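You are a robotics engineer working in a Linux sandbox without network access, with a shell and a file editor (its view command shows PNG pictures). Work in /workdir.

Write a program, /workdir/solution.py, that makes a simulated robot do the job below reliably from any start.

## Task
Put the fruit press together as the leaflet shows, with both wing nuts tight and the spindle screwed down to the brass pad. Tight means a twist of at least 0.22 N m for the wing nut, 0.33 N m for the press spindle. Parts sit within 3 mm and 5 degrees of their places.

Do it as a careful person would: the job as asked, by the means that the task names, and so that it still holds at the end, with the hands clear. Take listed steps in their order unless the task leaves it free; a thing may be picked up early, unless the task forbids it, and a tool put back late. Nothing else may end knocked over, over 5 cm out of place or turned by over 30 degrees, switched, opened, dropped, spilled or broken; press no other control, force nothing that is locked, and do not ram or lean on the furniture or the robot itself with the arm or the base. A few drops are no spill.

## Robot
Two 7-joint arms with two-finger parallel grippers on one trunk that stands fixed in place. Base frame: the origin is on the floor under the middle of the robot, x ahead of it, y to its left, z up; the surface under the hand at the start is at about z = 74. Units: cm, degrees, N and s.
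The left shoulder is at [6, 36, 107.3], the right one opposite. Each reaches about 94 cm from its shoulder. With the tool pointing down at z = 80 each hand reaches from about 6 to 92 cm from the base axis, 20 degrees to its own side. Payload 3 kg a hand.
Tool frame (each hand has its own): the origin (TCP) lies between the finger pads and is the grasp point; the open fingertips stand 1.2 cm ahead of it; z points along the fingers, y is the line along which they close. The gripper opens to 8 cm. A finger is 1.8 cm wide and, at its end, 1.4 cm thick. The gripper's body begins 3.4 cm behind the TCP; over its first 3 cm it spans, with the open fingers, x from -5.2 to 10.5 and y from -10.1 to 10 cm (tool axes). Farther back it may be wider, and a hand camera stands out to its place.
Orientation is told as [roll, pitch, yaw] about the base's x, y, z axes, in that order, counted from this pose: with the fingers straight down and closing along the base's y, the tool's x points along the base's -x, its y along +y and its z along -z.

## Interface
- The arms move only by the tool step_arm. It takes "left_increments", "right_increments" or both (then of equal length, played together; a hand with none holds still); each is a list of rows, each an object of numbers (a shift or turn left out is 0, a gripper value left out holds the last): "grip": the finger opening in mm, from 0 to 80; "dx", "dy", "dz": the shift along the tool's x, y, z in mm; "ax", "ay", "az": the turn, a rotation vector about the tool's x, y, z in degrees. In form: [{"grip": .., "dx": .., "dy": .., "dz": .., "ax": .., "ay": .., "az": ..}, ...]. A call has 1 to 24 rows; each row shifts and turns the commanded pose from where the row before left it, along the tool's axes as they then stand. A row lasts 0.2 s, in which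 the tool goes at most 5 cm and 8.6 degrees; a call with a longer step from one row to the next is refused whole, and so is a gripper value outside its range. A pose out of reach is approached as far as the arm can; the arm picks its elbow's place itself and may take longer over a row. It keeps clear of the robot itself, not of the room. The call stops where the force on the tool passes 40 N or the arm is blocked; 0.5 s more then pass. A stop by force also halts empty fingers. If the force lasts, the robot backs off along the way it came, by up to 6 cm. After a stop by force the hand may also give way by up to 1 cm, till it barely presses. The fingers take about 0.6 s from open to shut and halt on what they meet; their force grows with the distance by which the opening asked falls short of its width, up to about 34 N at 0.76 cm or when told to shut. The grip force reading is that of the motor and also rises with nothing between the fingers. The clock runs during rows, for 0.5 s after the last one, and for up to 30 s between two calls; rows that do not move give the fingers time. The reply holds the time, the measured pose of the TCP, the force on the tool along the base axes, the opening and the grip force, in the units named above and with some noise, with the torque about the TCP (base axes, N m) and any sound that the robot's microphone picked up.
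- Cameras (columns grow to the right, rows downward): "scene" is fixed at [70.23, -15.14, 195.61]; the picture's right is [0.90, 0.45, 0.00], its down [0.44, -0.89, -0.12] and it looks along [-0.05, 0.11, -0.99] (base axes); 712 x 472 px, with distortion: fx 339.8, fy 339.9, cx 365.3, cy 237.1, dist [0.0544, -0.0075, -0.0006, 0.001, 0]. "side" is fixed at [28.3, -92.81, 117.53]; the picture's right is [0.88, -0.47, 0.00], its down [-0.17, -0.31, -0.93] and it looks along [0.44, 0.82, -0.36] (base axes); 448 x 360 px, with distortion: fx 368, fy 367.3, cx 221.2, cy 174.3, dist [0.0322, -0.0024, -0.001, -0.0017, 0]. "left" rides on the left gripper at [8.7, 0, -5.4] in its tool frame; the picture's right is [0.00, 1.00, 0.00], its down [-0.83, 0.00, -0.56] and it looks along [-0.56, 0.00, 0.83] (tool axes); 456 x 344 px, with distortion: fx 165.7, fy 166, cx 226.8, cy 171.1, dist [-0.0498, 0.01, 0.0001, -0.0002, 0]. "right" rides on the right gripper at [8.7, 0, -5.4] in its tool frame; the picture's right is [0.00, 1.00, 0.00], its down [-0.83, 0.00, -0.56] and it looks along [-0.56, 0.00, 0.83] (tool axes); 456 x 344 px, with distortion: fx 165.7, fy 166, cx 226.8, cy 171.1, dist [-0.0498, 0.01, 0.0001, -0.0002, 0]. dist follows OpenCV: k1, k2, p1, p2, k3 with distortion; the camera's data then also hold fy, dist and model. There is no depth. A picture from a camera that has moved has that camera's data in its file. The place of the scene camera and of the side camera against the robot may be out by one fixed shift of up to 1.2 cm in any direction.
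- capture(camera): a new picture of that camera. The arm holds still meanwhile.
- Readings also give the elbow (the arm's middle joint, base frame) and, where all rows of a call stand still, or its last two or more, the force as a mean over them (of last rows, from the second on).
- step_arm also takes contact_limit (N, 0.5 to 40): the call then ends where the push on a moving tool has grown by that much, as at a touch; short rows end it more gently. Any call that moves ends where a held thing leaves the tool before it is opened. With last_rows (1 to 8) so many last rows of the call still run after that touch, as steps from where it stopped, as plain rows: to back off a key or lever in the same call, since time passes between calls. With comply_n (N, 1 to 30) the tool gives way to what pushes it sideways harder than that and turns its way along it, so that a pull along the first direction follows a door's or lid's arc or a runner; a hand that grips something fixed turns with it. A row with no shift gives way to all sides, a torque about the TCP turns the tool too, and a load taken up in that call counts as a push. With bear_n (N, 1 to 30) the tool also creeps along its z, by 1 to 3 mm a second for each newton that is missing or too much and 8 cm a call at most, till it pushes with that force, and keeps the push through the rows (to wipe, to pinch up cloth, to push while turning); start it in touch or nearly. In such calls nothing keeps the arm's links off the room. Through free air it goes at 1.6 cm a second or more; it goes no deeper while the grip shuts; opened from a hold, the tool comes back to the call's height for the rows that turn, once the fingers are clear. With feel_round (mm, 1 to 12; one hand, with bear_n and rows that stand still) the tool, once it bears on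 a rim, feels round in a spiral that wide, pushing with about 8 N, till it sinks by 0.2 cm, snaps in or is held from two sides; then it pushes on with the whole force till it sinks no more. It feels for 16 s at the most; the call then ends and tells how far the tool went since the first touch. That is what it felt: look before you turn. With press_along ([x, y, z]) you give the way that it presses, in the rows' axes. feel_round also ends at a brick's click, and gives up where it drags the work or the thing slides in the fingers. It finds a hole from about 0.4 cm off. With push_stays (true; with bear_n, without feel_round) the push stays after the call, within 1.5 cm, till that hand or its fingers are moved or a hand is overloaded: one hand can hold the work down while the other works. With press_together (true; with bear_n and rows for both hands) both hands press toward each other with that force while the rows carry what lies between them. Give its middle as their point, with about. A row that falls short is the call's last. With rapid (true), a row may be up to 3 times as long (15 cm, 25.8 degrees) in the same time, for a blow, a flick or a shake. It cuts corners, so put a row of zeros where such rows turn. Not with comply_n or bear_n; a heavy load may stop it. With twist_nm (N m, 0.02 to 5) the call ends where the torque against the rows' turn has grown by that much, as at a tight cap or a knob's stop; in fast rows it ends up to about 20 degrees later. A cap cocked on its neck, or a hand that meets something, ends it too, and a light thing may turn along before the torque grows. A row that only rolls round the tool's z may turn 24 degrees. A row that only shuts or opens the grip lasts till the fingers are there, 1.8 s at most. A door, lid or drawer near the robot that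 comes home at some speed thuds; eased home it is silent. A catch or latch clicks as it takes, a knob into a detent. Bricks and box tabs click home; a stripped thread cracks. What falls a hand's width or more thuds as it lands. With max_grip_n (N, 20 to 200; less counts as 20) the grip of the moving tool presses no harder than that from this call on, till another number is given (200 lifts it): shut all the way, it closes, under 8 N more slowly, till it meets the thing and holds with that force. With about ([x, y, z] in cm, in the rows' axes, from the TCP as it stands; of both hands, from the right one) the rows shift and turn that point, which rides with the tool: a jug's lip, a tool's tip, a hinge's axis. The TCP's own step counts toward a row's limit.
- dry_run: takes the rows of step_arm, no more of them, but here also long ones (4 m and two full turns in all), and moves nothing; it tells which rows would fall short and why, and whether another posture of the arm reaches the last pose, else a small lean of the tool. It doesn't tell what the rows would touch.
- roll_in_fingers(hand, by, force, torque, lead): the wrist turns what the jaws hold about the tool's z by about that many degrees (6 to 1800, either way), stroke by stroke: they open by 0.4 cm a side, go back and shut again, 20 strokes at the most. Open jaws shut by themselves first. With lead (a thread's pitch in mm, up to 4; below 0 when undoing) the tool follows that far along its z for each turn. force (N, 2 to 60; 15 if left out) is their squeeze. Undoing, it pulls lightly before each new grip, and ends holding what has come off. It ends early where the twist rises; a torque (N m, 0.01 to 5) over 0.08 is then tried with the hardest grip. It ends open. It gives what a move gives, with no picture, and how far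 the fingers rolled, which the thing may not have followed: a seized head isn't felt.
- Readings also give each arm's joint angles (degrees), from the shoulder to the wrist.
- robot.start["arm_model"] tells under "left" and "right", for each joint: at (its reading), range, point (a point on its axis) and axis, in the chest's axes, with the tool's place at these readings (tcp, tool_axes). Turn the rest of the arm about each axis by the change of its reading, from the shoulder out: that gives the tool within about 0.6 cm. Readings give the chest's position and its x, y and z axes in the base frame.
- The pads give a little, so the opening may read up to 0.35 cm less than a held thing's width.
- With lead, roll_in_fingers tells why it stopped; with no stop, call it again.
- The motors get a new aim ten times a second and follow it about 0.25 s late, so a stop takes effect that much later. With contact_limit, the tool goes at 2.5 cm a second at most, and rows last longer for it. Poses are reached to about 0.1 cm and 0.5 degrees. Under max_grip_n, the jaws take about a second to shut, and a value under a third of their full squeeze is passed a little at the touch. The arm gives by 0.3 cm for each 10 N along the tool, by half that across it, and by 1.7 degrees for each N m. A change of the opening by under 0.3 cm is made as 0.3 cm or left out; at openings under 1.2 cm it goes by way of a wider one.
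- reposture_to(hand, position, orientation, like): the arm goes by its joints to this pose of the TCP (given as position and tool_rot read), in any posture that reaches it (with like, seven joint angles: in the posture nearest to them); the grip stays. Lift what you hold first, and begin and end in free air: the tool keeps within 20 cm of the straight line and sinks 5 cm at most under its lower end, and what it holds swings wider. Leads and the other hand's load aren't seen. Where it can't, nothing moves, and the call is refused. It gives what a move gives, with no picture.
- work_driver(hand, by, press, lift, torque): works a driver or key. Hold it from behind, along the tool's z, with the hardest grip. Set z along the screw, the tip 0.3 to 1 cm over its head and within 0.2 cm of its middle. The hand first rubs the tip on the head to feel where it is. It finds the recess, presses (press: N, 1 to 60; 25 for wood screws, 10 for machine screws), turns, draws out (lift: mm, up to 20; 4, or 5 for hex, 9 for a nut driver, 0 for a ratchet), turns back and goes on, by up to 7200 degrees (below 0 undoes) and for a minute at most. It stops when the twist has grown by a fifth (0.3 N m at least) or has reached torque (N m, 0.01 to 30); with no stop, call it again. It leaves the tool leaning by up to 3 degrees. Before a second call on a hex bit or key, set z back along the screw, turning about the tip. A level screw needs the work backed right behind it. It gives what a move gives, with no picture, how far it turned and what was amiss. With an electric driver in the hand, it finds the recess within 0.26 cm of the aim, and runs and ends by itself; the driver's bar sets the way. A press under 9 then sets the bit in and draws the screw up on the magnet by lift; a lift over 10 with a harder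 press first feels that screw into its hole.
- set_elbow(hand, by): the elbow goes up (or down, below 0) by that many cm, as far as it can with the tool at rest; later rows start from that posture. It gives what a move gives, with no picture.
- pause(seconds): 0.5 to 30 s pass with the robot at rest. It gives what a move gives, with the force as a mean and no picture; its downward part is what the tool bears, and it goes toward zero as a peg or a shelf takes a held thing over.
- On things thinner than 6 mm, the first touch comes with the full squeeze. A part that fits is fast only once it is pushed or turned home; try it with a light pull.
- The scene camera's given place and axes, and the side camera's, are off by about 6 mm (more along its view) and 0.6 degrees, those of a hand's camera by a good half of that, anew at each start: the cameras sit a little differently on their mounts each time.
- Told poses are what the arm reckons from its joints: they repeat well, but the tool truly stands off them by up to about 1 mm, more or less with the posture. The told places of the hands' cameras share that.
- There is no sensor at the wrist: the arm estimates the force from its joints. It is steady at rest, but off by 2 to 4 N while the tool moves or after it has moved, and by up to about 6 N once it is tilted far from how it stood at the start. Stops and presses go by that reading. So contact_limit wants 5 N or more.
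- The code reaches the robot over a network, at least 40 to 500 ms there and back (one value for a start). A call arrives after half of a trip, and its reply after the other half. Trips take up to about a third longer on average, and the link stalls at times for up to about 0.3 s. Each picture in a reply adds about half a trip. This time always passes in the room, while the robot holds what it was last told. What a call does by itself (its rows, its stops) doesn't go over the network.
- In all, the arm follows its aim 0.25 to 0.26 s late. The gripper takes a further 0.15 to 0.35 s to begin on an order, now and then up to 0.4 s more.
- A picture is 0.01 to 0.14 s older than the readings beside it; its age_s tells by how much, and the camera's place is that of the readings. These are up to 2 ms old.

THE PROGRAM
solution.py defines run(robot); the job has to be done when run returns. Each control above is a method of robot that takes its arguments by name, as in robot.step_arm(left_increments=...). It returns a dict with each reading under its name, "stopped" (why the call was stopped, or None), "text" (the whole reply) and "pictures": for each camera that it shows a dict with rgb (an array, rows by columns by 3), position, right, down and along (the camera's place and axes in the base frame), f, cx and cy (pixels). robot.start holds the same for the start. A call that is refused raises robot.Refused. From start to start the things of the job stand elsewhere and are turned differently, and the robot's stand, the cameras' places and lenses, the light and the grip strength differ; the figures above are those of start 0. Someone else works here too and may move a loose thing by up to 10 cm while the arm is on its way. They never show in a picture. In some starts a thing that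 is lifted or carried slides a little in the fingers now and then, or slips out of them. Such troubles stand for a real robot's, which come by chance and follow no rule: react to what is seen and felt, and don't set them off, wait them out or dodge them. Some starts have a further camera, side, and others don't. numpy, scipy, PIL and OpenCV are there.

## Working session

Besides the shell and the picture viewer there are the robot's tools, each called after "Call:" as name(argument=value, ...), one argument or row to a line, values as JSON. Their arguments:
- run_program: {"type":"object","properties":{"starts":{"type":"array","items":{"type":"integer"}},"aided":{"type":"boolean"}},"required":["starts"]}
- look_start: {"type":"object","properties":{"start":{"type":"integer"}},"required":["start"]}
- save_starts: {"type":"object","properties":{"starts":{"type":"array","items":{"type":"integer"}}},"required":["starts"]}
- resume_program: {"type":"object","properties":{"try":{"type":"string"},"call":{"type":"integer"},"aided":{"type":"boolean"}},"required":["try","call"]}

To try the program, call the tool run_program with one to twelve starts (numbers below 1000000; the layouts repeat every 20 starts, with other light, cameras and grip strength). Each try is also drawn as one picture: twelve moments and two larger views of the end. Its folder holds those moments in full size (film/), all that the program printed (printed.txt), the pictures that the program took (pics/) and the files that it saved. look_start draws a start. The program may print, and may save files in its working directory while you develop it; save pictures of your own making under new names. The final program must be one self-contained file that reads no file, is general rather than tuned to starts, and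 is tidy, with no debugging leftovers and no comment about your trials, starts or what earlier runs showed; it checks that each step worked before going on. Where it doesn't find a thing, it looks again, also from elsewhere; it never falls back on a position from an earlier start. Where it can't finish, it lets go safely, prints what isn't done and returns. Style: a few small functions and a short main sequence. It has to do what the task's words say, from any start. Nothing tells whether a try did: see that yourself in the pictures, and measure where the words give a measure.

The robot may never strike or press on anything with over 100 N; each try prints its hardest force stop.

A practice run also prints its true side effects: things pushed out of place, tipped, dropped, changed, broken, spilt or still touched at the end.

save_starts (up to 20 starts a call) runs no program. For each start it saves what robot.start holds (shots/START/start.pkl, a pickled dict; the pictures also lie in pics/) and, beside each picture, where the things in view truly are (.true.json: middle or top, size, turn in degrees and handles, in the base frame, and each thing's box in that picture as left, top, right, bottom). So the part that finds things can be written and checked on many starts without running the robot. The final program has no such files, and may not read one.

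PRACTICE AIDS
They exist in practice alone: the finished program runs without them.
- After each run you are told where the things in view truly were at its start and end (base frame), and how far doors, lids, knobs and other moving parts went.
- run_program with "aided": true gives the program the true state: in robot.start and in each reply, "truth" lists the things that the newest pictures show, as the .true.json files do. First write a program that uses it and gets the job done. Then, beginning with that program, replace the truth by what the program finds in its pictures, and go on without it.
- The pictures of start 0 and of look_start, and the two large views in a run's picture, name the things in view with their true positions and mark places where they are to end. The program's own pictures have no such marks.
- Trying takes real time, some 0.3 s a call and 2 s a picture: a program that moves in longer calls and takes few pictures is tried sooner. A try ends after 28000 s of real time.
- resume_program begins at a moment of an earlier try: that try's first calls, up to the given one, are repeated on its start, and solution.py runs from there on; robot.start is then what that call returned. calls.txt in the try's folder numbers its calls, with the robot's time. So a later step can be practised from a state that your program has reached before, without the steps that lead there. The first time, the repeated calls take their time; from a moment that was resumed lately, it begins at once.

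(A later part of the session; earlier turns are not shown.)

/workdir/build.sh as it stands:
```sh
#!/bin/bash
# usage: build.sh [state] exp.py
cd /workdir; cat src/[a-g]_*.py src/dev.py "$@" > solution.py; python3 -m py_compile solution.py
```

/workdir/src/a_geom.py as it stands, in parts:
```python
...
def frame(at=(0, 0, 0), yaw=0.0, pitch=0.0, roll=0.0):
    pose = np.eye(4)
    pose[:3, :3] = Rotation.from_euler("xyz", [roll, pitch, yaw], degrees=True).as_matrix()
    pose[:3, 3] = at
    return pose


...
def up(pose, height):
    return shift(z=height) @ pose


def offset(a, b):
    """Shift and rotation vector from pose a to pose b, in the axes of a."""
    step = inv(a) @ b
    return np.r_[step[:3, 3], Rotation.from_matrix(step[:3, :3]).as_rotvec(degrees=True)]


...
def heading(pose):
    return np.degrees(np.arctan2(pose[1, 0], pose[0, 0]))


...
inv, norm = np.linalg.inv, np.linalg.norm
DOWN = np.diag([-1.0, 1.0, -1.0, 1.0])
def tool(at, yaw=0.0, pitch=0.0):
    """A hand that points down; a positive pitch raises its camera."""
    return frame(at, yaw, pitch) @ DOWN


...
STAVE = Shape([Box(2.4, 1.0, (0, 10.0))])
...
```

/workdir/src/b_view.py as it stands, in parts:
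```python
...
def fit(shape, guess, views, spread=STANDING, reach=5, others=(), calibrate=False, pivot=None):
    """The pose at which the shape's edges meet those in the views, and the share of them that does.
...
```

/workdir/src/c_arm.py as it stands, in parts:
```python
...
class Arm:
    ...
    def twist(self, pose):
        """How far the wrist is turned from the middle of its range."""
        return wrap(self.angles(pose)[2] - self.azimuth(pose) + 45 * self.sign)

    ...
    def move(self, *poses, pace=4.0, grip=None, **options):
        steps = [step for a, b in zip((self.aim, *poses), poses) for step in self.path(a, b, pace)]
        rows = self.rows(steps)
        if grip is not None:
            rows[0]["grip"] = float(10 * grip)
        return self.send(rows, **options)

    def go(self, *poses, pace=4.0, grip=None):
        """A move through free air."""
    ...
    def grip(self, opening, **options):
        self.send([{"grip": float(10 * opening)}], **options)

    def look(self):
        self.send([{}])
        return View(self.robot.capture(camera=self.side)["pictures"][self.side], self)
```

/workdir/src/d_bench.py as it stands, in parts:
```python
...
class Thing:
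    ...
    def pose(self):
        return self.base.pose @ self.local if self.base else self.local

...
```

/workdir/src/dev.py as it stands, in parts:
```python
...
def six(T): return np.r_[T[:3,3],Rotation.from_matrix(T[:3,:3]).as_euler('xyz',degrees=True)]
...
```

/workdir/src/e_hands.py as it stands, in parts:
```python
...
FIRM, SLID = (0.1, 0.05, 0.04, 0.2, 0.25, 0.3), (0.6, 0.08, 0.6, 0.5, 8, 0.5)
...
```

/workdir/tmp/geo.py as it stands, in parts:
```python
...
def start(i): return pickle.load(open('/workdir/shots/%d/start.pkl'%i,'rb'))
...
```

```bash
cd /workdir && f=$(ls shots/*/pics/*scene*.true.json | head -1); head -c 700 $f; echo; python3 - <<'E'
import pickle,numpy as np
from scipy.spatial.transform import Rotation as R
L=pickle.load(open('tmp/layouts.pkl','rb'))
names='pan ring rack hoop bar ram pad spin block leaf nut nut'.split()
print(' '*4,*[f'{n:>12}' for n in names])
for k,v in L.items():
    print(k.split('start')[1][:2].strip('/').ljust(3),*[('%3.0f,%3.0f,%4.0f'%(p[0,3],p[1,3],np.degrees(np.arctan2(p[1,0],p[0,0]))) if p is not None else ' '*12) for p in v[:12]])
E
```

```text
{"time_s": 0.0, "things": [{"name": "press pan", "centre": [72.9, 1.4, 82.9], "size": [23.8, 26.1, 17.8], "yaw": -93.0, "tilt": 0, "foot_top_z": [74.0, 91.8], "box": [357, 204, 429, 273]}, {"name": "socket ring", "centre": [85.6, 43.7, 75.0], "size": [21.2, 14.5, 2.0], "yaw": 129.0, "tilt": 0, "foot_top_z": [74.0, 76.0], "box": [452, 123, 495, 178]}, {"name": "oak stave", "centre": [58.5, 44.2, 79.6], "size": [2.4, 1.0, 10.0], "yaw": -92.0, "tilt": 0, "foot_top_z": [74.6, 84.6], "box": [406, 101, 413, 119]}, {"name": "oak stave", "centre": [58.3, 39.6, 79.6], "size": [2.4, 1.0, 10.0], "yaw": -92.0, "tilt": 0, "foot_top_z": [74.6, 84.6], "box": [399, 112, 407, 129]}, {"name":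 "oak stave", "ce
              pan         ring         rack         hoop          bar          ram          pad         spin        block         leaf          nut          nut
0    74,  1,   0  85, 43, 130  61, 32,  90  88,-27,   0  69,-26,  90  78,-49,   0  58,-14,   0  54,-40, 120  60,-40,   0  87,  7,  -3  60,-19, 150  65,-20,  80
1    69,  1,   0  76, 44,  30  51, 32,  90  77,-23,   0  59,-26,  90  73,-44,   0  65,-20,   0  57,-48,-105  50,-40,   0  91,  3,   0  49,-21,  90  45, -5,  70
2    52, -1,   0  62, 35, 165  37, 35,  80  56,-24,   0  50,-49,  65  64,-41,   0  30,-39,   0  30,-42, 125  35,-40,   0  71, -2,  -6  33,-32, 125  39,-16, 140
3    75,  0,   0  92, 36, 135  62, 34,  95  86,-22,   0  70,-26,  90  85,-45,   0  62,-30,   0  66,-54,-165  60,-41,   0 100, -4,   0  56,  7,  75  64,-20,  90
3    75,  0,   0  92, 36, 135  62, 34,  95  87,-22,   0  69,-26,  90  85,-45,   0  62,-30,   0  66,-54,-165  61,-41,   0 100, -4,   0  56,  7,  85  64,-20, 105
4    63,  1,   0  65, 43, 170  40, 31,  90  67,-23,   0  52,-24,  85  64,-39,   0  73,-46,   0  45,-47, 160  40,-41,   0  78,  1,  -3  40,  0,  70  36,  6,  85
5    63, -5,   0  73, 17,   0  53, 29,  95  77,-27,   0  61,-36,  90  71,-43,   0  52,-25,   0  57,-62,-105  50,-45,   0  89, -9,   0  46,-23,  55  50,-37,  90
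6    66, -3,   0  69, 29,  90  52, 26,  90  80,-27,   0  54,-30,  65  84,-43,   0  59,-45,   0  51,-55, 165  51,-46,   0  87,  6,   3  49,-12,  70  99, 25, 175
7    57,  6,   0  60, 36,  30  40, 38,  85  62,-17,   0  51,-20,  95  74,-41,   0  41,-19,   0  37,-33, 160  38,-38,  75  76,  2,   6  63,-29, 110  42,-11,  90
8    61, -5,   0  72, 20,  10  52, 23,  90  77,-37,   0  58,-31,  95  77,-54,   0  52,-36,   0  45,-59,-165  50,-46,   0  89,-16,   6  65,-57,  55  47,-29,  70
9    69,-11,   0  75, 23, 105  52, 26,  85  70,-32,   0  59,-51,  95  78,-51,   0  53,-36,   0  53,-47,   0  50,-51,   0  86,-16,   9  51,-20,  65  51,-42, 110
10   61, -5,   0  67, 21, 100  51, 30,  95  71,-30,   0  55,-31,  90  66,-55,   0  63,-42,   0  41,-44,-115  45,-45,   0  82,  2,   9  45,-24, 110  42,-11, 100
11   59, -5,   0  65, 30,   0  48, 26,  90  66,-27,   0  55,-30,  95  65,-41,   0  43,-38,   0  49,-55,   5  45,-49,  25  77,-10,   9  77,-35, 110  38,-44,  60
18   58,  3,   0  72, 29,  25  52, 35,  85  68,-21,   0  56,-24,  90  78,-38,   0  67,-38,   0  66,-51, -65  50,-40,   0  88,  5,   3  47,-31,  35  46,-19,  15
```

```bash
cd /workdir && cat > tmp/x2.py <<'E'
def run(robot):
    L=Arm(robot,'left');T=robot.start['truth']
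    if sum('stave' in t['name'] for t in T)<12:
        L.go(tool((34,46,105)));T=robot.capture(camera='scene')['truth']
    S=[frame((*t['centre'][:2],74.6),t['yaw']) for t in T if 'stave' in t['name']]
    pan=[t for t in T if 'pan' in t['name']][0]['centre']
    print(len(S),'staves')
    st=Thing('stave',STAVE)
    for k,s in enumerate(sorted(S,key=lambda s:s[1,3])):
        g=min((tool((0,0,9.6),y) for y in(0,180)),key=lambda g:abs(L.twist(s@g)));h=s@g
        try:
            L.go(up(h,12),grip=2.6,pace=4.5);L.go(up(h,1.8),pace=3)
            if L.move(h,pace=1,contact_limit=12): print(k,'met');L.go(up(h,12));continue
            L.grip(0)
            if L.opening<.6: print(k,'missed');L.grip(2.6);L.go(up(h,12));continue
            L.load=st;t0=L.reply['clock'];held=inv(L.pose)@s;phase='lift'
            L.go(up(h,3),pace=1);phase='up';L.go(up(h,12.5),pace=3);phase='cross'
            far=tool((pan[0]-3,pan[1]+4,h[2,3]+12.5),heading(h@DOWN));L.go(far,pace=3);phase='wait'
            v=L.look();p,su=fit(STAVE,v.hand@held,[v],SLID,9,pivot=v.hand);o=offset(v.hand,p@inv(held));held=inv(v.hand)@p
            print(k,'t=%.0f'%t0,o,round(su,2))
            phase='back';L.go(up(s,12.5)@inv(held),pace=3);L.go(up(s,2.5)@inv(held),pace=3);phase='in'
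            if L.move(s@inv(held),pace=1.2,contact_limit=10): print('  stuck',(L.pose@held-s)[2,3])
            L.load=None;L.grip(2.6);L.go(up(L.aim,12))
        except Setback as e:
            print(k,'DROP' if L.opening<.3 else e,phase,'after %.1f s'%(L.reply['clock']-t0),six(L.pose@DOWN)[:3],L.reply.get('heard'))
            L.load=None;L.aim=L.pose.copy();L.go(up(L.aim,100-L.aim[2,3]),grip=8);L.look()
E
./build.sh tmp/x2.py
```

```text
(no output)
```

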